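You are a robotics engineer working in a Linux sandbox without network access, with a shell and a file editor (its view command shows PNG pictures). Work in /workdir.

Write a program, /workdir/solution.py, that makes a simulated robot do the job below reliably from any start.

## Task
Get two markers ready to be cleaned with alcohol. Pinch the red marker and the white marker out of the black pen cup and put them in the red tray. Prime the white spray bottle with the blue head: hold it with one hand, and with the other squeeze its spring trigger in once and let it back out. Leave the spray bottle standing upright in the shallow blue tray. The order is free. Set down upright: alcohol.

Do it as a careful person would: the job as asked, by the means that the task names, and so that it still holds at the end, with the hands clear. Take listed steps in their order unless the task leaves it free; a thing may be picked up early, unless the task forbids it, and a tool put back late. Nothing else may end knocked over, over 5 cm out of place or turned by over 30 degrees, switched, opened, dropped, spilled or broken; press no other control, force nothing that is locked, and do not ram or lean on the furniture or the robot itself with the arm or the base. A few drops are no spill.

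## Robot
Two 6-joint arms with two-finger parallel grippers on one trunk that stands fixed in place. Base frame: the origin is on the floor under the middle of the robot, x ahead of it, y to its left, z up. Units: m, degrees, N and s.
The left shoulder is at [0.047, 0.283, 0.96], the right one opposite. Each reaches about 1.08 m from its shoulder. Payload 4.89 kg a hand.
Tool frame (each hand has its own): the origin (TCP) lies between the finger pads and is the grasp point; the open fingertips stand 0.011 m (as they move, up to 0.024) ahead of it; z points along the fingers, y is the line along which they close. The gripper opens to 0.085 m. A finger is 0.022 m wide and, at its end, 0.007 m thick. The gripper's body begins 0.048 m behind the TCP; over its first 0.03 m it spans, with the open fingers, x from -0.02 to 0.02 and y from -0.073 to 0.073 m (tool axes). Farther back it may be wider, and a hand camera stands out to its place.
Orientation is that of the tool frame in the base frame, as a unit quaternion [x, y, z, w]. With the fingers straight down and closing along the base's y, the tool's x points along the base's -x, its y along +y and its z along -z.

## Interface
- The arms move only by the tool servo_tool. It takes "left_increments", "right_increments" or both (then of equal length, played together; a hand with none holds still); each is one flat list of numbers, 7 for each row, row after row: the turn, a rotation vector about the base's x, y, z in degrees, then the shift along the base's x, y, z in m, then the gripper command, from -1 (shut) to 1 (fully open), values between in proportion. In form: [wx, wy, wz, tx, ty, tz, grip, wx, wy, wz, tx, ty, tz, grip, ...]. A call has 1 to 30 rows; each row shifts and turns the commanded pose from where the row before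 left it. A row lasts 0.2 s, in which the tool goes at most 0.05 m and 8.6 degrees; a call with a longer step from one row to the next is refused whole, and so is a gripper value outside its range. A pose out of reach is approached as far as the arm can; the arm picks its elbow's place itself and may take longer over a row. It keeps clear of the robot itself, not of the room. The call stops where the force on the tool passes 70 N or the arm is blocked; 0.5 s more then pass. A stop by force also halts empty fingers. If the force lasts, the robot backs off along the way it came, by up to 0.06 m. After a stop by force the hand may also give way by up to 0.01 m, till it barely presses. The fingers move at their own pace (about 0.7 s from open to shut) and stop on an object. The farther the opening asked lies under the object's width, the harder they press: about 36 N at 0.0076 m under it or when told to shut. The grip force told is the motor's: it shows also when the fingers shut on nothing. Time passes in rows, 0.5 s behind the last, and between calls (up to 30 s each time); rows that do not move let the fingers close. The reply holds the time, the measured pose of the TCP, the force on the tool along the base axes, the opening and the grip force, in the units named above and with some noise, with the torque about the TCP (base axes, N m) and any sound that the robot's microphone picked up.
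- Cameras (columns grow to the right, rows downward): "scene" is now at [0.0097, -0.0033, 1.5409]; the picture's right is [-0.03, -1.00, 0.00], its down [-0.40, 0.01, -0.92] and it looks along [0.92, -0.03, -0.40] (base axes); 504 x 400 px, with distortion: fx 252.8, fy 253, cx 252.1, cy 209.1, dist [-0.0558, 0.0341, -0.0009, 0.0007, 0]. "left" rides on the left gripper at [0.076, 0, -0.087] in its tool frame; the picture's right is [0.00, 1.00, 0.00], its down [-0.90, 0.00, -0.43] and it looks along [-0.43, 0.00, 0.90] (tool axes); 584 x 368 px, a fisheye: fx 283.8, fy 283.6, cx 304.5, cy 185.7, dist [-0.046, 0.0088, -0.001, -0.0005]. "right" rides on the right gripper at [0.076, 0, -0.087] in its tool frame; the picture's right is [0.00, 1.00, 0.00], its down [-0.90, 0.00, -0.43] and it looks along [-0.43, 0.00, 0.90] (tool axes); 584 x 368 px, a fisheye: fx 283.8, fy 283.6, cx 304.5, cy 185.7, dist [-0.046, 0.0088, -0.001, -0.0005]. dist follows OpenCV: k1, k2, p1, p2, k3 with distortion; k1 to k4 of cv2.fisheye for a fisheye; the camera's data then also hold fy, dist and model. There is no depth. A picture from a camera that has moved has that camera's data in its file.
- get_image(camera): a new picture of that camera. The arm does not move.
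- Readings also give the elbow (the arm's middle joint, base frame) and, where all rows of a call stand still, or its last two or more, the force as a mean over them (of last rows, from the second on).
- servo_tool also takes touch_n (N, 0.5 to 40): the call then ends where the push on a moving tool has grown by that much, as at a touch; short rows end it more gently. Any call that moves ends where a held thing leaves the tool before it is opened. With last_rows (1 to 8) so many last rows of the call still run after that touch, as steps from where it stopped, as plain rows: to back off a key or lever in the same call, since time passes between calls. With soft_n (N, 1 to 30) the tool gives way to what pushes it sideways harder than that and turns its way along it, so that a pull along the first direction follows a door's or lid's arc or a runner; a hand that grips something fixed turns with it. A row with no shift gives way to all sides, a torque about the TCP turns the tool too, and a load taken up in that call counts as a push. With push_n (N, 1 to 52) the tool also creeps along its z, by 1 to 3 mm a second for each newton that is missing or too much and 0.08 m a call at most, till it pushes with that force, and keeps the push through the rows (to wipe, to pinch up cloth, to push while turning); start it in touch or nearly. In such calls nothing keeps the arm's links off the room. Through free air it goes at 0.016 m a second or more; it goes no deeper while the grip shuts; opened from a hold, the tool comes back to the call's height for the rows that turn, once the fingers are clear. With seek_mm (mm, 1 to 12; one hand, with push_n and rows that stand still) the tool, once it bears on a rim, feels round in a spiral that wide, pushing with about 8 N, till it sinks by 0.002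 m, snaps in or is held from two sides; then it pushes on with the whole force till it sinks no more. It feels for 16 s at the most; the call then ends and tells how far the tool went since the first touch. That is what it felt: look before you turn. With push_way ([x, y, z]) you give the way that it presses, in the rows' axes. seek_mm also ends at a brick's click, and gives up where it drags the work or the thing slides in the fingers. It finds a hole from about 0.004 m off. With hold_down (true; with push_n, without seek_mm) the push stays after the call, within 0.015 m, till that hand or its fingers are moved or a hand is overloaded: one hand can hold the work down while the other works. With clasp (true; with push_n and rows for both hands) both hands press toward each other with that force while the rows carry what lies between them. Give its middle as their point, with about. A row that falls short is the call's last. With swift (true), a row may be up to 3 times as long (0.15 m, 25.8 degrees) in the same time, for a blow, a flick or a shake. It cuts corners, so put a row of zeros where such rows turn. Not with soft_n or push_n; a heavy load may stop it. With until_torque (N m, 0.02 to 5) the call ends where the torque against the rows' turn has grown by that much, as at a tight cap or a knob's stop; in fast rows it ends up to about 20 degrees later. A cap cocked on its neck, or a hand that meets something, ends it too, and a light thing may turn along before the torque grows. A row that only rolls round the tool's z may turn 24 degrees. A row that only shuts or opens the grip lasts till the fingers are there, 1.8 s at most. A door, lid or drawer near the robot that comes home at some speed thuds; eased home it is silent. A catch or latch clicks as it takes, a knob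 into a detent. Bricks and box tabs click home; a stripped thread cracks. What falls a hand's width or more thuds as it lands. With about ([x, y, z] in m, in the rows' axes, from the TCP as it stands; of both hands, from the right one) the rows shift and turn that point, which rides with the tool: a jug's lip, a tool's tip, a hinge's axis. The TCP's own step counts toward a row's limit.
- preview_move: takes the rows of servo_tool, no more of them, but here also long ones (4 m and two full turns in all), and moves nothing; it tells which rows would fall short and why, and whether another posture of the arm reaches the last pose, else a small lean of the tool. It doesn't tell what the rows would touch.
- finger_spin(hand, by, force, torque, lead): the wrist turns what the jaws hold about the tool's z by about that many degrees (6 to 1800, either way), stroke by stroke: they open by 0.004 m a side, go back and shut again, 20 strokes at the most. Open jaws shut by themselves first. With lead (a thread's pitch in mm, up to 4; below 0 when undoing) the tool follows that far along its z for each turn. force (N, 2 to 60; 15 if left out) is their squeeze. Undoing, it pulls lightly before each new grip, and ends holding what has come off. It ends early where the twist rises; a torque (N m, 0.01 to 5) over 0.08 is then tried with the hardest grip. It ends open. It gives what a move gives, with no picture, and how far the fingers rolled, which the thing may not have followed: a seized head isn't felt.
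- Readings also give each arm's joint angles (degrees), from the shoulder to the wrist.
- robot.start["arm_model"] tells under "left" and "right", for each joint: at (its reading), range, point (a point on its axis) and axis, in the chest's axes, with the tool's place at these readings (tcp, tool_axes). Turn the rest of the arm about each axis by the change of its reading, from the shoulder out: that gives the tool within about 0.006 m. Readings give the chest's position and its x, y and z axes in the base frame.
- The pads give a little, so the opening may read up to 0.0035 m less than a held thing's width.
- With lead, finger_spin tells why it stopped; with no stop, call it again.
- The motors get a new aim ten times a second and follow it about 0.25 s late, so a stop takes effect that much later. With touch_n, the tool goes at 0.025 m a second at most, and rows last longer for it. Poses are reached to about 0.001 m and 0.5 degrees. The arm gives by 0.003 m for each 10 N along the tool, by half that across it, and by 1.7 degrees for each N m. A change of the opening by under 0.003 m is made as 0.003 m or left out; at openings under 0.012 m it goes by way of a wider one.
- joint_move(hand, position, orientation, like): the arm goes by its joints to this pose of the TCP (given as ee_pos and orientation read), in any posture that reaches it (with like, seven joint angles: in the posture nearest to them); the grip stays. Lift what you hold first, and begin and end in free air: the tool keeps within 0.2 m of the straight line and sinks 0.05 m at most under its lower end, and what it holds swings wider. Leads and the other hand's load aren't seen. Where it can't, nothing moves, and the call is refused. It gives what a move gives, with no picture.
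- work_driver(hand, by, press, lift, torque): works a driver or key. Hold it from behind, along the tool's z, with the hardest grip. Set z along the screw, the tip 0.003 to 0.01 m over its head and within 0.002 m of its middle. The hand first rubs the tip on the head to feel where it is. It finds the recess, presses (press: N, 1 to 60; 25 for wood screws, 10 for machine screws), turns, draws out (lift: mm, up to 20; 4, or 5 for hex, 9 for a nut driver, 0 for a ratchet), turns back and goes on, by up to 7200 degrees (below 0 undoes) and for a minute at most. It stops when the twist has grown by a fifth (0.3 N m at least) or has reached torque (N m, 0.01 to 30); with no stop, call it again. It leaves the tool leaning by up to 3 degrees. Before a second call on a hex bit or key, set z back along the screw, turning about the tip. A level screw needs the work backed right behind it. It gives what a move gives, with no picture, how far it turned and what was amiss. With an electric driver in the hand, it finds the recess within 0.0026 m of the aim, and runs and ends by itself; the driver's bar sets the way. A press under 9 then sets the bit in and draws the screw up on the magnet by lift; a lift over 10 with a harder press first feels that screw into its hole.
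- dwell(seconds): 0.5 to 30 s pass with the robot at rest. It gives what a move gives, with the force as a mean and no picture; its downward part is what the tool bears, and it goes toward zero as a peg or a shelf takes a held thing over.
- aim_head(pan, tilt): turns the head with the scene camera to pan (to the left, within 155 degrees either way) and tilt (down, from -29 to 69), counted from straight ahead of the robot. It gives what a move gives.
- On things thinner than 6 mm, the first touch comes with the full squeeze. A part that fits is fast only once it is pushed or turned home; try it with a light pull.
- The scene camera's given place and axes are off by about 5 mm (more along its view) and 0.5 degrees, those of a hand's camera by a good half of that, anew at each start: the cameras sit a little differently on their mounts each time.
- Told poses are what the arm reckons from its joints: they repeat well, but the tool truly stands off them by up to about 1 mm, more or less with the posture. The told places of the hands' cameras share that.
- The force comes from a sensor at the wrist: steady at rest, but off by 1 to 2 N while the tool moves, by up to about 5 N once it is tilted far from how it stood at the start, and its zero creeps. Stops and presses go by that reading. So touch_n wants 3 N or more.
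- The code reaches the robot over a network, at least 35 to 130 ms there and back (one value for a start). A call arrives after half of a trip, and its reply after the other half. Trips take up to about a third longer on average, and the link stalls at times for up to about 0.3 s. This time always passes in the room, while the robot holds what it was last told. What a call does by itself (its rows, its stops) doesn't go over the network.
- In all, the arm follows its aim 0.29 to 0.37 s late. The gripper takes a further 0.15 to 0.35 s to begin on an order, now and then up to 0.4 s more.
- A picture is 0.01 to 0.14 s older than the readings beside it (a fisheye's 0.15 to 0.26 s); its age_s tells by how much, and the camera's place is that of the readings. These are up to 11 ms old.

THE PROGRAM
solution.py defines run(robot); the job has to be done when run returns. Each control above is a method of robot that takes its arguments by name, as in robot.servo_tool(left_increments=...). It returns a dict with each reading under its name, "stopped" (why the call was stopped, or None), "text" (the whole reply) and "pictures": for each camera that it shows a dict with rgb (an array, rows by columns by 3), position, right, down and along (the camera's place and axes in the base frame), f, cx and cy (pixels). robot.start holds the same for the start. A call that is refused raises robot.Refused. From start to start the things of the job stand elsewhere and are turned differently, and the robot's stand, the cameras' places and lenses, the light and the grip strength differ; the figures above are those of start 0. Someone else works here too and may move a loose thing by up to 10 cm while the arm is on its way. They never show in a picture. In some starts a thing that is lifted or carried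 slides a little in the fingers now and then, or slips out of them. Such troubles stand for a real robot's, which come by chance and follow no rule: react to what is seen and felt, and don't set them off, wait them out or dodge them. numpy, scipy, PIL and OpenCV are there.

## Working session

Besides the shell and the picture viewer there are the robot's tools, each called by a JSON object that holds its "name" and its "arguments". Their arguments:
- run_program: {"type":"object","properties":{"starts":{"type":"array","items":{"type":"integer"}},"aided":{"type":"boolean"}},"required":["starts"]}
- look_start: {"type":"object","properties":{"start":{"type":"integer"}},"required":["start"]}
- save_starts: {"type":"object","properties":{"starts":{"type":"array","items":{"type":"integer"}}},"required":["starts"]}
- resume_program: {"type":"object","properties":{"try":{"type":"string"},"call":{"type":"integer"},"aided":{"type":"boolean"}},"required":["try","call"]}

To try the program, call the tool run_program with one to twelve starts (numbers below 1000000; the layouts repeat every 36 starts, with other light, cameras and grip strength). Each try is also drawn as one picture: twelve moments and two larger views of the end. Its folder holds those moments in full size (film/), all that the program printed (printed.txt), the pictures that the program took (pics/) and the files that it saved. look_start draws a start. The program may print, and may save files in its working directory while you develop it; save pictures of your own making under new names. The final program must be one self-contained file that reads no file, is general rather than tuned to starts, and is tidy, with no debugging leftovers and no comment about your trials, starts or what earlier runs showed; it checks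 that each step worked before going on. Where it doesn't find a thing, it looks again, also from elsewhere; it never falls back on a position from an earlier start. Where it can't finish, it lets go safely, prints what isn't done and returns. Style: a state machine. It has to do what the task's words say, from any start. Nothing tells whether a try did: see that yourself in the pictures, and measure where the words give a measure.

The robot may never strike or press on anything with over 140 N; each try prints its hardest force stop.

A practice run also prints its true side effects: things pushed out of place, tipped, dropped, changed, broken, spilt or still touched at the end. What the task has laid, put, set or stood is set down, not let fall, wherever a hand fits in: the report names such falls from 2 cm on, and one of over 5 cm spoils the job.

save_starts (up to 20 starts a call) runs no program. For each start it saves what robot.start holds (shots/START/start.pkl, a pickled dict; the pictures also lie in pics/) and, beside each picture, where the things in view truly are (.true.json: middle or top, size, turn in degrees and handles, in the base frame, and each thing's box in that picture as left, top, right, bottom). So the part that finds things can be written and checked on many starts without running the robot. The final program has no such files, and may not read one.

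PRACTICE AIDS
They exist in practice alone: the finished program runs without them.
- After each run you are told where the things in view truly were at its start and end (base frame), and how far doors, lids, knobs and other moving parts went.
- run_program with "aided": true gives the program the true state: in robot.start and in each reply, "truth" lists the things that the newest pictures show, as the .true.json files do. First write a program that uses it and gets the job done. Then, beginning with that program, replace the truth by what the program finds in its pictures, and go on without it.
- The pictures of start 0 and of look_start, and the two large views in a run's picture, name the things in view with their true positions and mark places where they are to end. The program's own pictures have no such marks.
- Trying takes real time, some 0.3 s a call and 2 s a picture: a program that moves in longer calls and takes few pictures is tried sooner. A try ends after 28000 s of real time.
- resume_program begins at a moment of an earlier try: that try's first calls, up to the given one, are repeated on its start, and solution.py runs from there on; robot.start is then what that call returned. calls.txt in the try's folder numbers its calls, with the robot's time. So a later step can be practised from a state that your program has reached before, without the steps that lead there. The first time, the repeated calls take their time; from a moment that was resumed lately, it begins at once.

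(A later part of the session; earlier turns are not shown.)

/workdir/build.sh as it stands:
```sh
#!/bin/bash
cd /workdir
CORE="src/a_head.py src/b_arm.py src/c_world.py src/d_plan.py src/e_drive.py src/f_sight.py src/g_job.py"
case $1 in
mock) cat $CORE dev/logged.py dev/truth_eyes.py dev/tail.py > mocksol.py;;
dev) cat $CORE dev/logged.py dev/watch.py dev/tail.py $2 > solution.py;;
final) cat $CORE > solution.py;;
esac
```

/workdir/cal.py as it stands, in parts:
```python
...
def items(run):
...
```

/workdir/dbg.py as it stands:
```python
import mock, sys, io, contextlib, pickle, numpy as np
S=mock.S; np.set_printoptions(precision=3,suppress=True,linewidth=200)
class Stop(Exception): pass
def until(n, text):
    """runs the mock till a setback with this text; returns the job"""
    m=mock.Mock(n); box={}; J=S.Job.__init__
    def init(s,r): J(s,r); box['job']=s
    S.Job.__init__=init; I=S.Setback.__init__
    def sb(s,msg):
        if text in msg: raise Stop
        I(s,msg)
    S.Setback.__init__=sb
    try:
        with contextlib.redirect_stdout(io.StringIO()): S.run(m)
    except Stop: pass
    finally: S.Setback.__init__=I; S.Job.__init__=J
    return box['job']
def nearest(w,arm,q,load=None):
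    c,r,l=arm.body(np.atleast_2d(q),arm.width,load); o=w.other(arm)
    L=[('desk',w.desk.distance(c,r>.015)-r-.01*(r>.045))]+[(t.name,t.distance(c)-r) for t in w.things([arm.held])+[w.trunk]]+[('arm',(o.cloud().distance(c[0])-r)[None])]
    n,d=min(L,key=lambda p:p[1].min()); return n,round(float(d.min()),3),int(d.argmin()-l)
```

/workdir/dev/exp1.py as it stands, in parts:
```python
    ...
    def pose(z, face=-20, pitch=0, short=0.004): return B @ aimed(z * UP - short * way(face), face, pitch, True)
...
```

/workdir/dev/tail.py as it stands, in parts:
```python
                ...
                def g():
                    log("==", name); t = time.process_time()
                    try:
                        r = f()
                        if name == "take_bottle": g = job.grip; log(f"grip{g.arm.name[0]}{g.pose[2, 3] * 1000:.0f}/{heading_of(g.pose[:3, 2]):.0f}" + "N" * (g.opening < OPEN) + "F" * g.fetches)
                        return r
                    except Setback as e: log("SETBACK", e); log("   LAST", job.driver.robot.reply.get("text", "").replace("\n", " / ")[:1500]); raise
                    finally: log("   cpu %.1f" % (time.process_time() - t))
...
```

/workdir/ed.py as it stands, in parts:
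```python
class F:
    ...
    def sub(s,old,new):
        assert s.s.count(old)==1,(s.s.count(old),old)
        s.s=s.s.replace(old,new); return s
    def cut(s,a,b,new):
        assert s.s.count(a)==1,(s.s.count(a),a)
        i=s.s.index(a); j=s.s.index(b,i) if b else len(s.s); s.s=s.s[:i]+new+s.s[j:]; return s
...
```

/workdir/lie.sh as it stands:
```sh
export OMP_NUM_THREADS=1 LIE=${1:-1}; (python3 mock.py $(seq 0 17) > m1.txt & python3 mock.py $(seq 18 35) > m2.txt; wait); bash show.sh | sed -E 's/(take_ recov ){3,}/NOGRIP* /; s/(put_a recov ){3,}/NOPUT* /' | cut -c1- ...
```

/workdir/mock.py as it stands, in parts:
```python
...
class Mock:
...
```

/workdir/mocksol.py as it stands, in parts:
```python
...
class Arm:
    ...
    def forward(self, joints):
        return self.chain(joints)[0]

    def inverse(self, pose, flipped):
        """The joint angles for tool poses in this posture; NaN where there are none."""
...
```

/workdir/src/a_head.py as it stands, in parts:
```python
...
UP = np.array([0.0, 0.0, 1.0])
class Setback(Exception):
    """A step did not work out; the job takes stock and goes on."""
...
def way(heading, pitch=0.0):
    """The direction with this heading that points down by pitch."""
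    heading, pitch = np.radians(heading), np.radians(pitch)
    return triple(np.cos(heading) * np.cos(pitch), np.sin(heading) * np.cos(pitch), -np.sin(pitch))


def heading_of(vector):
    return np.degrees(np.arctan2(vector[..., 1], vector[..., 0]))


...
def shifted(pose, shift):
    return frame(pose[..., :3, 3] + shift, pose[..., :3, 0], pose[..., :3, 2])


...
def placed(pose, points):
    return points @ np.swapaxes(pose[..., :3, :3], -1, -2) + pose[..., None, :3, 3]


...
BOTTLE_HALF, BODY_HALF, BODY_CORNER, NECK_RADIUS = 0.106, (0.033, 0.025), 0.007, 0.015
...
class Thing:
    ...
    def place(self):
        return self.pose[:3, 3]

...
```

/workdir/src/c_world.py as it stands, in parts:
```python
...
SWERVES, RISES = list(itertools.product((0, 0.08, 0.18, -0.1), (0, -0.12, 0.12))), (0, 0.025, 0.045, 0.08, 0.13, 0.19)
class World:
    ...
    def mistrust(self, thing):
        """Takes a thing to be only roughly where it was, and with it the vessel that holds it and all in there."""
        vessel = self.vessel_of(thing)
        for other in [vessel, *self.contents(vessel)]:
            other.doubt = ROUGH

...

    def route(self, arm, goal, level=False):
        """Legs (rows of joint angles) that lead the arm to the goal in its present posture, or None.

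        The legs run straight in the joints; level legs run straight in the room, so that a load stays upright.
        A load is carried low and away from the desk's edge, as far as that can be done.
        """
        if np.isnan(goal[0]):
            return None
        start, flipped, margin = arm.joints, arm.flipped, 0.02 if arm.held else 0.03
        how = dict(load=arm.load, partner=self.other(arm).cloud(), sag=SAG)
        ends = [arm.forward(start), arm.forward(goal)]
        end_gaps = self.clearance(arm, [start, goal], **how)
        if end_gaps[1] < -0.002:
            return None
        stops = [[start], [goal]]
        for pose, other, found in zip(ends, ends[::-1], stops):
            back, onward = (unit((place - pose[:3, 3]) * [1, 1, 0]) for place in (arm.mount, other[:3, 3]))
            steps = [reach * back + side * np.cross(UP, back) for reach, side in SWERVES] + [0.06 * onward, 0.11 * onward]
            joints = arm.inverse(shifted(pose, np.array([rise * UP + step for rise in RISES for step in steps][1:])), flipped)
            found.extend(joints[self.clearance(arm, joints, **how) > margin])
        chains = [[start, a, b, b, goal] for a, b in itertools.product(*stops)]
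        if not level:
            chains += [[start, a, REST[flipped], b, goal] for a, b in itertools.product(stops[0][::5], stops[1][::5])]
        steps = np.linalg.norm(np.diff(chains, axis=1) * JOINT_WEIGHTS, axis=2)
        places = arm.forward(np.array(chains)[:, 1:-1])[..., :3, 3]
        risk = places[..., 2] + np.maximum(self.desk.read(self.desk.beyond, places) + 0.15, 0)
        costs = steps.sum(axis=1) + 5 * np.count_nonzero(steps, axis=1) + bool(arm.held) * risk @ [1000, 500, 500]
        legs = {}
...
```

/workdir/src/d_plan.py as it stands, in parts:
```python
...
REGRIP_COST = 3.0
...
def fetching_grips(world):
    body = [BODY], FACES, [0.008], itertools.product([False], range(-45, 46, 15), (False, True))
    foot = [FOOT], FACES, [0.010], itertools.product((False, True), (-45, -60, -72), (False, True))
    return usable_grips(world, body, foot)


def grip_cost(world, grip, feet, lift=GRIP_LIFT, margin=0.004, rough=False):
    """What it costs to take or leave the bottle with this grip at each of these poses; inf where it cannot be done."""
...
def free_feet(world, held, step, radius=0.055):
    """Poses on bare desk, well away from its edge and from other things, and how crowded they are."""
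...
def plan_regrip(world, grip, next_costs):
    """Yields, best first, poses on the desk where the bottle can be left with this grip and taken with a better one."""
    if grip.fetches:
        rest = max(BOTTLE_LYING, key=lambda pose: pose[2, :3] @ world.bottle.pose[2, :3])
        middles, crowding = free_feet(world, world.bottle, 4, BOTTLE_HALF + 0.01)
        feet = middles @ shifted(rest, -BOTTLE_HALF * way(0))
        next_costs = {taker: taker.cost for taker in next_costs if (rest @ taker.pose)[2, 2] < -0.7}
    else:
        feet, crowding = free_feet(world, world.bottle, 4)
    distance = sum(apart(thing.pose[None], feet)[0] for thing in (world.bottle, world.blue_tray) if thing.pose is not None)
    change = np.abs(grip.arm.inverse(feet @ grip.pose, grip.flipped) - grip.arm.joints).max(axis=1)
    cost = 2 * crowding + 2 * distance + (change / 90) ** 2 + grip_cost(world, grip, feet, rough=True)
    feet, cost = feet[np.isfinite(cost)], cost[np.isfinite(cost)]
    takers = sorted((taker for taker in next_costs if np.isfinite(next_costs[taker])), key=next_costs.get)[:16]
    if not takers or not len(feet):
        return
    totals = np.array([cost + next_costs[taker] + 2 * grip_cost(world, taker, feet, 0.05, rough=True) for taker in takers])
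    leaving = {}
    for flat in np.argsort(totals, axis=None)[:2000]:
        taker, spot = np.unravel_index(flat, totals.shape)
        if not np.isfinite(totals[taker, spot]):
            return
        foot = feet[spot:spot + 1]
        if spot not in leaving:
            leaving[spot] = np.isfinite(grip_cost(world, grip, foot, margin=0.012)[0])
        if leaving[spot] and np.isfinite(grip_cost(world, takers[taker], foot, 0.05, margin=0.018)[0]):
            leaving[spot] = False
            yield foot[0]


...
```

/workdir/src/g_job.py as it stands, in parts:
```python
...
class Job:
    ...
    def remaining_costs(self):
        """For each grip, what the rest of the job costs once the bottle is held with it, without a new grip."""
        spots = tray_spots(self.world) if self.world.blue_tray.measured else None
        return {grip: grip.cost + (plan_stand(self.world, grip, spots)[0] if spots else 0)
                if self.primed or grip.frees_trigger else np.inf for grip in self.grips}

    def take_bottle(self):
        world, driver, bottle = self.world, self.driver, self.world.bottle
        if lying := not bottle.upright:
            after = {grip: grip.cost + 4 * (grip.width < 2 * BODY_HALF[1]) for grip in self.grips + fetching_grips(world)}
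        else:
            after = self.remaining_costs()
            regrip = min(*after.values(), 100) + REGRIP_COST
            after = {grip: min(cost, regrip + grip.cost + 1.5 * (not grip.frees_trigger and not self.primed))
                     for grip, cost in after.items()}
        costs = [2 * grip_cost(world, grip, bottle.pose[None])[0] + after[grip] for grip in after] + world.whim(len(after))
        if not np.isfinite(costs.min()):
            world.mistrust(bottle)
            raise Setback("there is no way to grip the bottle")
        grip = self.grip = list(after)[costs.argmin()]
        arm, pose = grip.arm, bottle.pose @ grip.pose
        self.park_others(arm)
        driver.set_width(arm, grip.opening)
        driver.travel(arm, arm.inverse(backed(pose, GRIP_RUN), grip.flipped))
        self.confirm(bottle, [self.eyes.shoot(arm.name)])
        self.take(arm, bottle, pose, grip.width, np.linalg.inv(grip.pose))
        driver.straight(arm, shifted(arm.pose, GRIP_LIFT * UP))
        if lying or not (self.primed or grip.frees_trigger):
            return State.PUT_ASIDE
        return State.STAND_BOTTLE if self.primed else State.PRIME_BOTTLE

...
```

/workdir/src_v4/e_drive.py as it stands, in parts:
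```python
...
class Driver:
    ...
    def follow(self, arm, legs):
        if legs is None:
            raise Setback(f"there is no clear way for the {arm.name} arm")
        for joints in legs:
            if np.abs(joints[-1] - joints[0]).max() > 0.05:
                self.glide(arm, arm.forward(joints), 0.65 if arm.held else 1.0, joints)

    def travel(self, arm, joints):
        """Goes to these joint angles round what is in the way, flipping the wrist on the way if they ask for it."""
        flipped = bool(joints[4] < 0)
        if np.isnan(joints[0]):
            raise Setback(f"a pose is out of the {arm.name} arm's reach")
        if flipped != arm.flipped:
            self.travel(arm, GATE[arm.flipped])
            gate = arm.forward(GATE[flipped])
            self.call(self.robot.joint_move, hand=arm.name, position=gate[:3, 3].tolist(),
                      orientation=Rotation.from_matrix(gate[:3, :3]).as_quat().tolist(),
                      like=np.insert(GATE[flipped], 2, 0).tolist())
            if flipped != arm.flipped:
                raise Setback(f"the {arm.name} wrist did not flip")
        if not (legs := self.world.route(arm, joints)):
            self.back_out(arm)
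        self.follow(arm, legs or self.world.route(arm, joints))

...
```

```bash
cd /workdir && cat > d1.py <<'EOF'
from dbg import *
import itertools
for n in (11,16,25):
    job=until(n,'no way to carry'); w=job.world; a=job.holder; g=job.grip
    print(n,a.name,a.joints,nearest(w,a,a.joints,a.load),w.bottle.place,w.bottle.pose[:3,2],g.fetches,'cup',w.cup.place[:2],'blue',w.blue_tray.place[:2])
    F=list(itertools.islice(S.plan_regrip(w,g,job.remaining_costs()),8)); print(len(F))
    for f in F[:4]:
        q=a.inverse(S.shifted(f@g.pose,.04*S.UP),a.flipped); print('   ',f[:3,3],f[:3,2],q,nearest(w,a,q,a.load))
    if g.fetches:
        m,c=S.free_feet(w,w.bottle,4,.116); print('free',len(m)//24,np.unique(m[:,:2,3].round(2),axis=0)[::6].tolist())
EOF
LIE=1 python3 d1.py | cut -c1-400
```

```text
11 left [-11.6  50.7  34.4  75.1  28.1  78.7] ('desk', 0.035, 84) [0.91  0.253 1.123] [ 0.11  -0.993  0.042] True cup [0.81 0.18] blue [ 0.725 -0.295]
0
free 134 [[0.66, -0.76], [0.66, -0.52], [0.66, 0.08], [0.7, -0.68], [0.7, -0.04], [0.74, -0.68], [0.74, -0.04], [0.78, -0.64], [0.78, 0.0], [0.82, -0.6], [0.82, 0.6], [0.86, -0.52], [0.86, 0.6], [0.9, -0.44], [0.94, -0.56], [0.94, -0.12], [0.94, 0.48], [0.98, -0.36], [0.98, -0.12], [0.98, 0.48], [1.02, -0.2], [1.02, 0.4], [1.06, -0.08]]
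16 left [17.9 41.8 34.6 82.7 93.8 30.7] ('pen cup', 0.034, 31) [0.704 0.048 1.123] [0.966 0.223 0.129] True cup [0.81 0.18] blue [ 0.851 -0.426]
0
free 124 [[0.66, -0.76], [0.66, -0.28], [0.66, -0.04], [0.7, -0.72], [0.7, -0.16], [0.74, -0.76], [0.74, -0.16], [0.78, -0.72], [0.78, -0.04], [0.82, -0.12], [0.86, -0.68], [0.86, 0.0], [0.86, 0.64], [0.9, 0.36], [0.9, 0.6], [0.94, -0.04], [0.94, 0.56], [0.98, -0.08], [1.02, -0.28], [1.02, -0.04], [1.06, -0.16]]
25 right [-21.1  36.1  37.3 255.3 -91.5  38.9] ('desk', 0.075, 64) [ 0.567 -0.428  1.159] [ 0.5   -0.865  0.042] False cup [0.76 0.13] blue [ 0.8   -0.379]
8
    [ 0.62 -0.44  1.05] [0. 0. 1.] [  -4.907   -5.475  113.003   17.528 -115.093    0.   ] ('desk', 0.039, 60)
    [ 0.62 -0.4   1.05] [0. 0. 1.] [   1.823   -3.439  111.147   17.708 -121.823    0.   ] ('desk', 0.039, 60)
    [ 0.62 -0.52  1.05] [0. 0. 1.] [  -8.722   -0.815  108.634   17.819 -126.278    0.   ] ('desk', 0.039, 60)
    [ 0.62 -0.48  1.05] [0. 0. 1.] [ -11.823   -6.93   114.279   17.35  -108.177    0.   ] ('desk', 0.039, 60)
```

```bash
cd /workdir && cat > d1.py <<'EOF'
from dbg import *
import itertools
for n in (11,16):
    job=until(n,'no way to carry'); w=job.world; a=job.holder; g=job.grip
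    rest = max(S.BOTTLE_LYING, key=lambda pose: pose[2, :3] @ w.bottle.pose[2, :3])
    m,c=S.free_feet(w,w.bottle,4,.116); feet=m@S.shifted(rest,-.106*S.way(0))
    r=np.isfinite(S.grip_cost(w,g,feet,rough=True)); ok=np.isfinite(S.grip_cost(w,g,feet,margin=.012)); print(n,g.pose[:3,2],g.pose[:3,0],g.flipped,len(feet),r.sum(),ok.sum())
    T=sorted([t for t in job.grips if (rest@t.pose)[2,2]<-.7],key=lambda t:t.cost)
    for t in T[:24]: print('  ',t.arm.name,t.flipped,t.pose[:3,3],t.pose[:3,2],round(t.cost,2),np.isfinite(S.grip_cost(w,t,feet[ok],.05,rough=True)).sum(),np.isfinite(S.grip_cost(w,t,feet[ok],.05,margin=.018)).sum()) if ok.any() else 0
EOF
LIE=1 python3 d1.py | cut -c1-140 | head -44
```

```text
11 [-0.5    0.     0.866] [ 0.866 -0.     0.5  ] False 3216 494 185
   left True [ 0.008 -0.     0.075] [-1.  0. -0.] 0.1 0 0
   right True [ 0.008 -0.     0.075] [-1.  0. -0.] 0.1 0 0
   left True [ 0.008 -0.     0.075] [-0.985  0.    -0.174] 0.2 0 0
   right True [ 0.008 -0.     0.075] [-0.985  0.    -0.174] 0.2 0 0
   left True [ 0.018 -0.     0.075] [-1.  0. -0.] 0.6 0 0
   right True [ 0.018 -0.     0.075] [-1.  0. -0.] 0.6 0 0
   left True [ 0.018 -0.     0.075] [-0.985  0.    -0.174] 0.7 0 0
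   right True [ 0.018 -0.     0.075] [-0.985  0.    -0.174] 0.7 0 0
   left True [ 0.018 -0.     0.075] [-0.951  0.    -0.309] 0.78 0 0
   right True [ 0.018 -0.     0.075] [-0.951  0.    -0.309] 0.78 0 0
   left True [ 0.006 -0.     0.137] [-1.  0. -0.] 1.1 0 0
   right True [ 0.006 -0.     0.137] [-1.  0. -0.] 1.1 0 0
   left True [ 0.006 -0.     0.137] [-0.978  0.    -0.208] 1.22 0 0
   right True [ 0.006 -0.     0.137] [-0.978  0.    -0.208] 1.22 0 0
   left True [ 0.012 -0.     0.137] [-1.  0. -0.] 1.3 0 0
   right True [ 0.012 -0.     0.137] [-1.  0. -0.] 1.3 0 0
   left False [ 0.015 -0.     0.075] [-0.883  0.    -0.469] 1.32 36 36
   right False [ 0.015 -0.     0.075] [-0.883  0.    -0.469] 1.32 37 37
   left True [ 0.006 -0.002  0.137] [-0.945  0.253 -0.208] 1.42 0 0
   right True [ 0.006 -0.002  0.137] [-0.945  0.253 -0.208] 1.42 0 0
   left True [0.006 0.002 0.137] [-0.945 -0.253 -0.208] 1.42 0 0
   right True [0.006 0.002 0.137] [-0.945 -0.253 -0.208] 1.42 0 0
   left True [ 0.012 -0.     0.137] [-0.978  0.    -0.208] 1.42 0 0
   right True [ 0.012 -0.     0.137] [-0.978  0.    -0.208] 1.42 0 0
16 [ 1.  0. -0.] [-0. -0. -1.] False 2976 299 299
   left True [-0.008  0.     0.075] [ 1.  0. -0.] 0.0 0 0
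   right True [-0.008  0.     0.075] [ 1.  0. -0.] 0.0 0 0
   left True [-0.008  0.     0.075] [ 0.985  0.    -0.174] 0.1 0 0
   right True [-0.008  0.     0.075] [ 0.985  0.    -0.174] 0.1 0 0
   left True [-0.01   0.     0.075] [ 0.951  0.    -0.309] 0.26 0 0
   right True [-0.01   0.     0.075] [ 0.951  0.    -0.309] 0.26 0 0
   left True [-0.018  0.     0.075] [ 1.  0. -0.] 0.5 0 0
   right True [-0.018  0.     0.075] [ 1.  0. -0.] 0.5 0 0
   left True [-0.018  0.     0.075] [ 0.985  0.    -0.174] 0.6 0 0
   right True [-0.018  0.     0.075] [ 0.985  0.    -0.174] 0.6 0 0
   left True [-0.018  0.     0.075] [ 0.951  0.    -0.309] 0.68 0 0
   right True [-0.018  0.     0.075] [ 0.951  0.    -0.309] 0.68 0 0
   left True [-0.006  0.     0.137] [ 1.  0. -0.] 1.0 0 0
   right True [-0.006  0.     0.137] [ 1.  0. -0.] 1.0 0 0
   left True [-0.006  0.     0.137] [ 0.978  0.    -0.208] 1.12 0 0
   right True [-0.006  0.     0.137] [ 0.978  0.    -0.208] 1.12 0 0
   left True [-0.012  0.     0.137] [ 1.  0. -0.] 1.2 0 0
   right True [-0.012  0.     0.137] [ 1.  0. -0.] 1.2 0 0
```

```bash
cd /workdir && cat > e7.py <<'EOF'
from ed import F
with F('src/c_world.py') as f:
    f.sub("def route(self, arm, goal, level=False):","def route(self, arm, goal, level=False, scatter=False):")
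    f.sub("""        A load is carried low and away from the desk's edge, as far as that can be done.
""","""        A load is carried low and away from the desk's edge, as far as that can be done. The stops between the legs
        lie above and beside the two ends or, with scatter, anywhere near them.
""")
    f.sub("""            joints = arm.inverse(shifted(pose, np.array([rise * UP + step for rise in RISES for step in steps][1:])), flipped)
""","""            poses = shifted(pose, np.array([rise * UP + step for rise in RISES for step in steps][1:]))
            joints = arm.inverse(arm.forward(self.random.normal(found[0], 20, (150, 6))) if scatter else poses, flipped)
""")
with F('src/e_drive.py') as f:
    f.sub("self.follow(arm, legs or self.world.route(arm, joints))","self.follow(arm, legs or self.world.route(arm, joints) or self.world.route(arm, joints, scatter=True))")
with F('src/d_plan.py') as f:
    f.sub("if (rest @ taker.pose)[2, 2] < -0.7}","if not taker.flipped and (rest @ taker.pose)[2, 2] < -0.7}")
with F('src/g_job.py') as f:
    f.cut("    def take_bottle(self):","        arm, pose = grip.arm, bottle.pose @ grip.pose",'''    def best_grip(self):
        """The grip with which to take the bottle now, if there is one that the job can go on from."""
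        world, remaining = self.world, self.remaining_costs()
        if world.bottle.upright:
            regrip = min(*remaining.values(), 100) + REGRIP_COST
            after = {grip: min(cost, regrip + grip.cost + 1.5 * (not grip.frees_trigger and not self.primed))
                     for grip, cost in remaining.items()}
        else:
            after = {grip: grip.cost + 4 * (grip.width < 2 * BODY_HALF[1])
                     for grip in self.grips + fetching_grips(world) if grip.fetches or not grip.flipped}
        costs = {grip: 2 * grip_cost(world, grip, world.bottle.pose[None])[0] + cost + whim
                 for (grip, cost), whim in zip(after.items(), world.whim(len(after)))}
        for grip in sorted(costs, key=costs.get)[:8]:
            if np.isfinite(costs[grip]) and (world.bottle.upright or any(True for _ in plan_regrip(world, grip, remaining))):
                return grip
        return None

    def take_bottle(self):
        driver, bottle, lying = self.driver, self.world.bottle, not self.world.bottle.upright
        grip = self.grip = self.best_grip()
        if not grip:
            self.world.mistrust(bottle)
            raise Setback("there is no way to grip the bottle")
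''')
EOF
python3 e7.py; ./build.sh mock; bash lie.sh | grep -v "take_ put_a \(take_ put_a \)\?TP stand \(put_a take_ stand \)\?finis"; bash lie.sh 2 | grep -v "take_ put_a \(take_ put_a \)\?TP stand \(put_a take_ stand \)\?finis"
```

```text
4 2 21s robot 415s NOGRIP* take_ finis [SETBACK there is no way to gri
10 2 22s robot 384s NOGRIP* take_ finis [SETBACK there is no way to gr
23 3 23s robot 381s NOGRIP* take_ finis [SETBACK there is no way to gr
26 0 24s robot 425s NOGRIP* take_ finis [SETBACK there is no way to gr
27 2 23s robot 377s NOGRIP* take_ finis [SETBACK there is no way to gr
30 1 24s robot 407s NOGRIP* take_ finis [SETBACK there is no way to gr
35 1 20s robot 418s NOGRIP* take_ finis [SETBACK there is no way to gr
Still running in the background as job /tmp/bash_jobs.1000/93307edcea7a (pid 9709).
```

```bash
cd /workdir && tail -n +8 /tmp/bash_jobs.1000/93307edcea7a/stdout; cat > d1.py <<'EOF'
from dbg import *
for n in (4,10,23,26,27,30,35):
    m=mock.Mock(n); P=m.b['pose']; print(n,S.placed(P,np.array([[0,0,.075]]))[0,:2].round(2),int(S.heading_of(P[:3,2])),m.rest)
EOF
LIE=1 python3 d1.py
```

```text
2 1 25s robot 477s NOGRIP* take_ finis [SETBACK there is no way to gri
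4 1 24s robot 388s NOGRIP* take_ finis [SETBACK there is no way to gri
10 2 19s robot 437s NOGRIP* take_ finis [SETBACK there is no way to gr
13 3 21s robot 426s NOGRIP* take_ finis [SETBACK there is no way to gr
22 1 23s robot 420s NOGRIP* take_ finis [SETBACK there is no way to gr
28 1 22s robot 425s NOGRIP* take_ finis [SETBACK there is no way to gr
4 [1.08 0.28] 68 2
10 [ 1.01 -0.24] -103 2
23 [0.9  0.06] 100 3
26 [0.92 0.03] 44 0
27 [ 0.93 -0.08] 113 2
30 [ 1.01 -0.25] -88 1
35 [ 1.12 -0.15] -46 1
```

```bash
cd /workdir && cat resume.py; sed -n 198,208p runs/019_start93/calls.txt | cut -c1-150
```

```text
"""resume.py RUN CALL FIRST_STATE [primed]: a dev build that goes on from that call of that run"""
import sys,glob,pickle,base64,numpy as np,subprocess,re
r,call,first=sys.argv[1],int(sys.argv[2]),sys.argv[3]
n=max(k for k in (int(f[-7:-4]) for f in glob.glob(f'runs/{r}/state_*.pkl')) if k<=call) if len(sys.argv)<6 else int(sys.argv[5])
s=pickle.load(open(f'runs/{r}/state_{n:03d}.pkl','rb')); d=np.load(f'runs/{r}/desk.npz')
L=lambda x:None if x is None else np.asarray(x).tolist()
data=dict(things={k:L(v) for k,v in s['things'].items()},doubts=s['doubts'],figures=[L(f) for f in s['figures']],seen=s['seen'],
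  arms={k:dict(held=a['held'],hold=L(a['hold']),width=a['width'],pose=L(a['pose'])) for k,a in s['arms'].items()},top=np.packbits(d['top']).tobytes(),bare=np.packbits(d['bare']).tobytes())
open('dev/extra.py','w').write(f'''
def restore(job):
    import base64, zlib
    d = pickle.loads(zlib.decompress(base64.b64decode({base64.b64encode(__import__('zlib').compress(pickle.dumps(data)))!r}))); w = job.world
    job.driver.robot.seen = {{**d["seen"], **job.driver.robot.seen}}; job.driver.robot.n = {call}
    A = lambda x: None if x is None else np.array(x)
    w.desk = Desk(*[np.unpackbits(np.frombuffer(d[k], np.uint8)).reshape(210, 320) > 0 for k in ("top", "bare")]); job.mapped = True
    np.savez_compressed("desk.npz", top=w.desk.beyond < 0, bare=w.desk.room > 0)
    for t in w.fixtures + w.markers: t.pose, t.doubt = A(d["things"][t.name]), d["doubts"][t.name]
    w.figures = [Thing("figure", FIGURE, A(p)) for p in d["figures"]]
    job.set_down = {{m for m in w.markers if m.pose is not None and w.red_tray.surrounds(m.place)}}; job.primed = {len(sys.argv)>4 and sys.argv[4]=='1'}
    for a in w.arms:
        e = d["arms"][a.name]
        if e["held"]:
            a.held = next(t for t in w.fixtures + w.markers if t.name == e["held"]); a.hold = A(e["hold"]); a.held_width = e["width"]; a.asked_width = 0.0
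            a.slide_way = unit(-a.hold[:3, 2] * [1, 0, 1]); a.held.pose = a.pose @ a.hold; job.set_down.discard(a.held)
            if a.held is w.bottle: job.grip = min((g for g in job.grips if g.arm is a and g.flipped == a.flipped), key=lambda g: np.abs(g.pose @ a.hold - np.eye(4)).sum())
    search = job.search
    def once():
        job.search = search; job.driver.call(job.driver.robot.dwell, seconds=1.5); return State.{first}
    job.search = once
''')
subprocess.run(['./build.sh','dev','dev/extra.py']); print('state',n)
198 566.7 s servo_tool
199 570.3 s servo_tool
200 572.4 s dwell
201 577.2 s servo_tool
202 579.4 s servo_tool
203 583.3 s servo_tool
204 584.4 s aim_head
205 584.6 s get_image
206 599.5 s servo_tool
207 599.6 s get_image
208 606.1 s servo_tool
```

```bash
cd /workdir && python3 resume.py 019_start93 205 SURVEY 0
```

```text
state 205
```

{"name": "resume_program", "arguments": {"try": "019_start93", "call": 205, "aided": true}}

```text
start 93: the program ran to its end; ended at 1013 s after 132 calls; force stops 2, the hardest at 188 N; side effects: pen cup was pushed out of place; picture: runs/020_start93/film.png
truly, at the start (base frame, m): alcohol sprayer middle [0.831, -0.131, 1.156], turned -80.0 degrees; alcohol sprayer trigger middle [0.826, -0.101, 1.217], turned to -0.0 degrees (shut 0.0, open 20.0); drip tray top [0.842, -0.423, 1.054], turned 130.0 degrees; marker pen middle [0.874, 0.13, 1.129], turned 0.0 degrees; red tray middle [0.727, 0.476, 1.067], turned 173.0 degrees; marker pen middle [0.853, 0.142, 1.129], turned 0.0 degrees
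truly, at the end (base frame, m): alcohol sprayer middle [0.857, -0.427, 1.16], turned -148.0 degrees; alcohol sprayer trigger middle [0.882, -0.411, 1.221], turned to -0.0 degrees (shut 0.0, open 20.0); drip tray top [0.842, -0.423, 1.054], turned 130.0 degrees; marker pen middle [0.731, 0.496, 1.061], turned -97.0 degrees; red tray middle [0.727, 0.476, 1.067], turned 173.0 degrees; marker pen middle [0.724, 0.455, 1.061], turned -98.0 degrees
truly, parts that move: alcohol sprayer trigger turns from 0 (shut) to 20 (open) degrees: -0 at the start, -0 to 20 on the way, -0 at the end
TAKE_BOTTLE: the spray bottle slipped out of the right hand
PUT_ASIDE: the right arm did not arrive: it fell short
SURVEY: the right arm did not arrive: stopped in row 1 (right hand): the force on the tool passed its limit at 188 N (the readings are from after the stop); the commanded pose is now the measured one
SURVEY: the right arm did not arrive: it fell short
Both markers lie in the red tray, and the primed spray bottle stands in the blue tray.
```

```bash
cd /workdir && grep -v "cpu\|LAST" runs/020_start93/log.txt | cut -c1-210 | head -120
```

```text
  [206] dwell t=589.0 [] L[0.3378, 0.3554, 1.457] 0.0848/0.1 R[0.5469, -0.4118, 1.53] 0.0/27.2 
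        alcohol s [0.932, -0.142, 1.075] y-90.0 t90  | marker pe [0.731, 0.496, 1.061] y-97.0 t89  | red tray [0.727, 0.476, 1.067] y173.0 t0  | marker pe [0.724, 0.455, 1.061] y-98.0 t89 
== survey
  [207] aim_head t=590.1 [] L[0.3378, 0.3554, 1.457] 0.0848/0.1 R[0.5468, -0.4118, 1.53] 0.0/27.7 
  [208] get_image scene
  * locate spray bottle [0.831, -0.158, 1.075] z[1.0, 0.0, 0.0] y90 0.42/0.97 ERR [5, -6, 0] off 8
  * moved? red tray False 0.83/1.00 d4
  * moved? pen cup False 0.96/1.00 d4
  * moved? blue tray False 0.65/0.92 d13
== choose
== measure
  [209] servo_tool t=604.4 [('l', 27)] L[0.9012, -0.0164, 1.1573] 0.0848/0.2 R[0.5468, -0.4119, 1.5299] 0.0/27.7 
        tape roll [1.05, 0.1, 1.062] y0.0 t0  | pen cup [0.824, 0.206, 1.097] y-30.0 t0  | marker pe [1.1, 0.125, 1.057] y0.0 t89  | wet resin [0.816, -0.393, 1.08] y-50.0 t0  | drip tray [0.842, -0.423, 1.062]
  [210] get_image left
  [211] servo_tool t=610.2 [('l', 24)] L[0.7806, -0.1056, 1.2248] 0.0848/0.1 R[0.5467, -0.4118, 1.53] 0.0/27.1 
        wet resin [0.881, -0.469, 1.08] y-50.0 t0 
  [212] get_image left
  [213] servo_tool t=614.0 [('l', 14)] L[0.9038, -0.0233, 1.1657] 0.0848/0.1 R[0.5469, -0.4117, 1.53] 0.0/27.1 
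  [214] get_image left
  * measure spray bottle [0.827, -0.155, 1.075] z[1.0, 0.02, 0.0] y91 0.43/0.95 ERR [1, -3, 0] off 3
== choose
== take_bottle
  [215] servo_tool t=634.0 [('l', 27)] L[0.3364, 0.3553, 1.4575] 0.0848/0.0 R[0.5468, -0.4118, 1.53] 0.0/26.8 
  [216] servo_tool t=637.0 [('r', 7)] L[0.3366, 0.3554, 1.4574] 0.0848/0.1 R[0.5468, -0.4118, 1.53] 0.0853/0.0 
  [217] servo_tool t=640.5 [('r', 14)] L[0.3366, 0.3554, 1.4574] 0.0848/0.0 R[0.5651, -0.3422, 1.6199] 0.0853/0.1 
  [218] joint_move t=642.5 [] L[0.3367, 0.3552, 1.4574] 0.0848/0.1 R[0.4368, -0.2524, 1.4884] 0.0853/0.0 
  [219] servo_tool t=647.6 [('r', 22)] L[0.3366, 0.3554, 1.4574] 0.0848/0.0 R[0.8565, -0.1548, 1.1613] 0.0853/0.1 
  [220] get_image right
  * moved? spray bottle False 0.46/1.00 d1
  [221] servo_tool t=652.7 [('r', 20)] L[0.3367, 0.3554, 1.4574] 0.0848/0.1 R[0.9026, -0.1529, 1.0827] 0.0853/0.1 
  [222] servo_tool t=655.3 [('r', 7)] L[0.3366, 0.3554, 1.4574] 0.0848/0.1 R[0.9024, -0.1526, 1.0831] 0.0665/35.7 
        alcohol s [0.932, -0.143, 1.075] y-89.0 t90 
  [223] servo_tool t=657.4 [('r', 7)] L[0.3367, 0.3553, 1.4573] 0.0848/0.0 R[0.9026, -0.1528, 1.1227] 0.0665/35.3 
        alcohol s [0.932, -0.143, 1.114] y-89.0 t90  | HOLD [2, -1, 0] F[-0.3, 0.3, -4.4]
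gripr75/-90F
== put_aside
  [224] servo_tool t=662.8 [('l', 23)] L[0.8459, 0.0906, 1.2338] 0.0848/0.2 R[0.9026, -0.153, 1.1227] 0.0665/35.9 
        alcohol s [0.932, -0.144, 1.114] y-89.0 t90  | HOLD [2, -2, 0] F[-0.4, 0.4, -4.2]
  [225] get_image left
  [226] get_image right
  * hold slide 0 here 0.34 slid 0.34 swung 0.35 dist [0.37, 0.15] spray bottle [0.828, -0.155, 1.114] z[1.0, 0.03, 0.0] y92 - ERR [2, 0, 0] off 4
  [227] servo_tool t=671.8 [('l', 23)] L[0.3371, 0.3556, 1.4573] 0.0848/0.0 R[0.9025, -0.1528, 1.1227] 0.0665/35.4 
        HOLD [1, -1, 0] F[-0.9, 0.8, -3.7]
  [228] servo_tool t=678.4 [('r', 11)] L[0.3372, 0.3556, 1.4573] 0.0848/0.1 R[0.8264, -0.1773, 1.2534] 0.066/35.7 
        alcohol s [0.856, -0.168, 1.239] y-89.0 t90  | HOLD [4, -2, 5] F[-0.8, 0.9, -4.0]
  [229] servo_tool t=684.2 [('r', 25)] L[0.3372, 0.3555, 1.4573] 0.0848/0.1 R[0.7014, -0.6096, 1.1228] 0.066/35.9 
        alcohol s [0.71, -0.639, 1.109] y180.0 t90  | HOLD [4, -1, 4] F[1.8, 0.6, 0.1]
  [230] servo_tool t=686.3 [('r', 7)] L[0.3372, 0.3556, 1.4573] 0.0848/0.1 R[0.6996, -0.6088, 1.0956] 0.066/35.1 
        alcohol s [0.709, -0.638, 1.081] y180.0 t91  | HOLD [5, -1, 5] F[1.5, 0.6, -0.6]
  [231] servo_tool t=688.1 [('r', 15)] L[0.3372, 0.3556, 1.4573] 0.0848/0.1 R[0.6999, -0.6089, 1.0893] 0.066/35.4 stopped in row 6 (right hand): the force on the tool changed by as much as was asked
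        alcohol s [0.709, -0.639, 1.075] y180.0 t91  | HOLD [4, -1, 5] F[1.0, -0.2, 0.8]
  [232] servo_tool t=689.8 [('r', 5)] L[0.3372, 0.3556, 1.4573] 0.0848/0.1 R[0.6999, -0.609, 1.0893] 0.066/35.0 
        HOLD [4, -1, 5] F[0.6, 0.0, 0.1]
  [233] servo_tool t=692.4 [('r', 7)] L[0.3371, 0.3556, 1.4573] 0.0848/0.2 R[0.6999, -0.609, 1.0893] 0.0853/0.1 
        alcohol s [0.709, -0.638, 1.075] y180.0 t90 
  [234] servo_tool t=695.7 [('r', 13)] L[0.3371, 0.3556, 1.4573] 0.0848/0.2 R[0.6993, -0.5641, 1.1675] 0.0853/0.2 
== survey
  [235] servo_tool t=700.3 [('r', 19)] L[0.3371, 0.3557, 1.4573] 0.0848/0.1 R[0.3372, -0.3552, 1.4579] 0.0853/0.1 
  [236] aim_head t=701.4 [] L[0.3371, 0.3556, 1.4573] 0.0848/0.0 R[0.3375, -0.3553, 1.4578] 0.0853/0.1 
  [237] get_image scene
  * moved? spray bottle False 0.50/0.54 d11
  * moved? red tray False 0.84/1.00 d4
  * moved? pen cup False 0.96/1.00 d4
  * moved? blue tray False 0.64/0.94 d13
== choose
== measure
  [238] servo_tool t=706.4 [('r', 19)] L[0.3371, 0.3556, 1.4573] 0.0848/0.1 R[0.6879, -0.6282, 1.2213] 0.0853/0.0 
  [239] get_image right
  [240] servo_tool t=711.0 [('r', 18)] L[0.3371, 0.3556, 1.4573] 0.0848/0.0 R[0.6734, -0.7711, 1.1573] 0.0853/0.1 
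  [241] get_image right
  [242] servo_tool t=713.6 [('r', 8)] L[0.337, 0.3557, 1.4573] 0.0848/0.1 R[0.7324, -0.6675, 1.2024] 0.0853/0.1 
  [243] servo_tool t=717.7 [('r', 17)] L[0.3371, 0.3557, 1.4573] 0.0848/0.1 R[0.7503, -0.5685, 1.2024] 0.0853/0.1 
  [244] get_image right
  * measure spray bottle [0.695, -0.532, 1.075] z[0.02, -1.0, 0.0] y1 0.47/0.99 ERR [-5, 0, 0] off 6
== choose
== take_bottle
  [245] servo_tool t=725.9 [('r', 14)] L[0.3371, 0.3555, 1.4573] 0.0848/0.1 R[0.6979, -0.6498, 1.1635] 0.0853/0.2 
  [246] get_image right
  * moved? spray bottle False 0.46/0.84 d5
  [247] servo_tool t=731.0 [('r', 20)] L[0.3371, 0.3557, 1.4573] 0.0848/0.0 R[0.6976, -0.6078, 1.0833] 0.0853/0.0 
  [248] servo_tool t=733.7 [('r', 7)] L[0.337, 0.3557, 1.4573] 0.0848/0.2 R[0.6976, -0.6079, 1.0837] 0.066/35.5 
        alcohol s [0.707, -0.638, 1.075] y-179.0 t90 
  [249] servo_tool t=736.4 [('r', 7)] L[0.3371, 0.3557, 1.4573] 0.0848/0.1 R[0.6972, -0.6086, 1.1259] 0.0/28.7 stopped in row 7 (right hand): the held thing left the tool
        alcohol s [0.734, -0.632, 1.075] y-178.0 t90  | HOLD [-14, 26, 41] F[0.3, 0.8, -1.2]
  [250] dwell t=738.6 [] L[0.3371, 0.3556, 1.4573] 0.0848/0.0 R[0.6971, -0.6085, 1.1259] 0.0/28.6 
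        HOLD [-14, 26, 41] F[-0.1, 1.0, -1.1]
SETBACK the spray bottle slipped out of the right hand
== recover
  [251] servo_tool t=743.1 [('r', 19)] L[0.3371, 0.3556, 1.4573] 0.0848/0.0 R[0.699, -0.6497, 1.2049] 0.0/29.2 
== survey
  [252] servo_tool t=747.9 [('r', 20)] L[0.3371, 0.3557, 1.4573] 0.0848/0.1 R[0.3366, -0.3556, 1.4581] 0.0/29.1 
  [253] aim_head t=749.0 [] L[0.3371, 0.3556, 1.4573] 0.0848/0.0 R[0.3368, -0.3557, 1.458] 0.0/28.9 
  [254] get_image scene
  * locate spray bottle [0.728, -0.543, 1.075] z[-0.02, -1.0, 0.0] y-1 0.55/0.76 ERR [8, -17, 0] off 20
  * moved? red tray False 0.84/1.00 d4
  * moved? pen cup False 0.96/1.00 d4
  * moved? blue tray False 0.64/0.94 d15
== choose
== measure
  [255] servo_tool t=754.3 [('r', 7)] L[0.3371, 0.3556, 1.4573] 0.0848/0.0 R[0.3368, -0.3557, 1.458] 0.0853/0.1 
  [256] servo_tool t=759.0 [('r', 20)] L[0.3372, 0.3556, 1.4573] 0.0848/0.0 R[0.716, -0.6321, 1.2217] 0.0853/0.1 
  [257] get_image right
  [258] servo_tool t=764.2 [('r', 21)] L[0.3371, 0.3556, 1.4573] 0.0848/0.0 R[0.7061, -0.6964, 1.2141] 0.0853/0.1 
  [259] get_image right
  [260] servo_tool t=768.0 [('r', 14)] L[0.3371, 0.3556, 1.4573] 0.0848/0.1 R[0.6084, -0.6822, 1.1651] 0.0853/0.1 
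  [261] get_image right
  * measure spray bottle [0.723, -0.527, 1.075] z[0.02, -1.0, 0.0] y1 0.42/1.00 ERR [2, 0, 0] off 3
== choose
== take_bottle
  [262] servo_tool t=787.4 [('r', 23)] L[0.3371, 0.3557, 1.4573] 0.0848/0.1 R[0.7253, -0.6442, 1.1629] 0.0853/0.1 
  [263] get_image right
  * moved? spray bottle False 0.46/0.85 d4
  [264] servo_tool t=792.4 [('r', 20)] L[0.3372, 0.3557, 1.4573] 0.0848/0.1 R[0.7252, -0.6017, 1.0829] 0.0853/0.1 
  [265] servo_tool t=794.9 [('r', 7)] L[0.3371, 0.3556, 1.4573] 0.0848/0.1 R[0.725, -0.6018, 1.0831] 0.066/35.5 
        alcohol s [0.735, -0.632, 1.075] y-178.0 t90 
  [266] servo_tool t=797.1 [('r', 7)] L[0.3372, 0.3555, 1.4573] 0.0848/0.1 R[0.7256, -0.6024, 1.1227] 0.066/35.6 
        alcohol s [0.736, -0.633, 1.115] y-178.0 t90  | HOLD [0, 0, 0] F[-0.1, 1.9, -4.8]
gripr75/-90
== put_aside
  [267] servo_tool t=802.7 [('l', 24)] L[0.4818, -0.1801, 1.2998] 0.0848/0.0 R[0.7257, -0.6024, 1.1227] 0.066/35.8 
```

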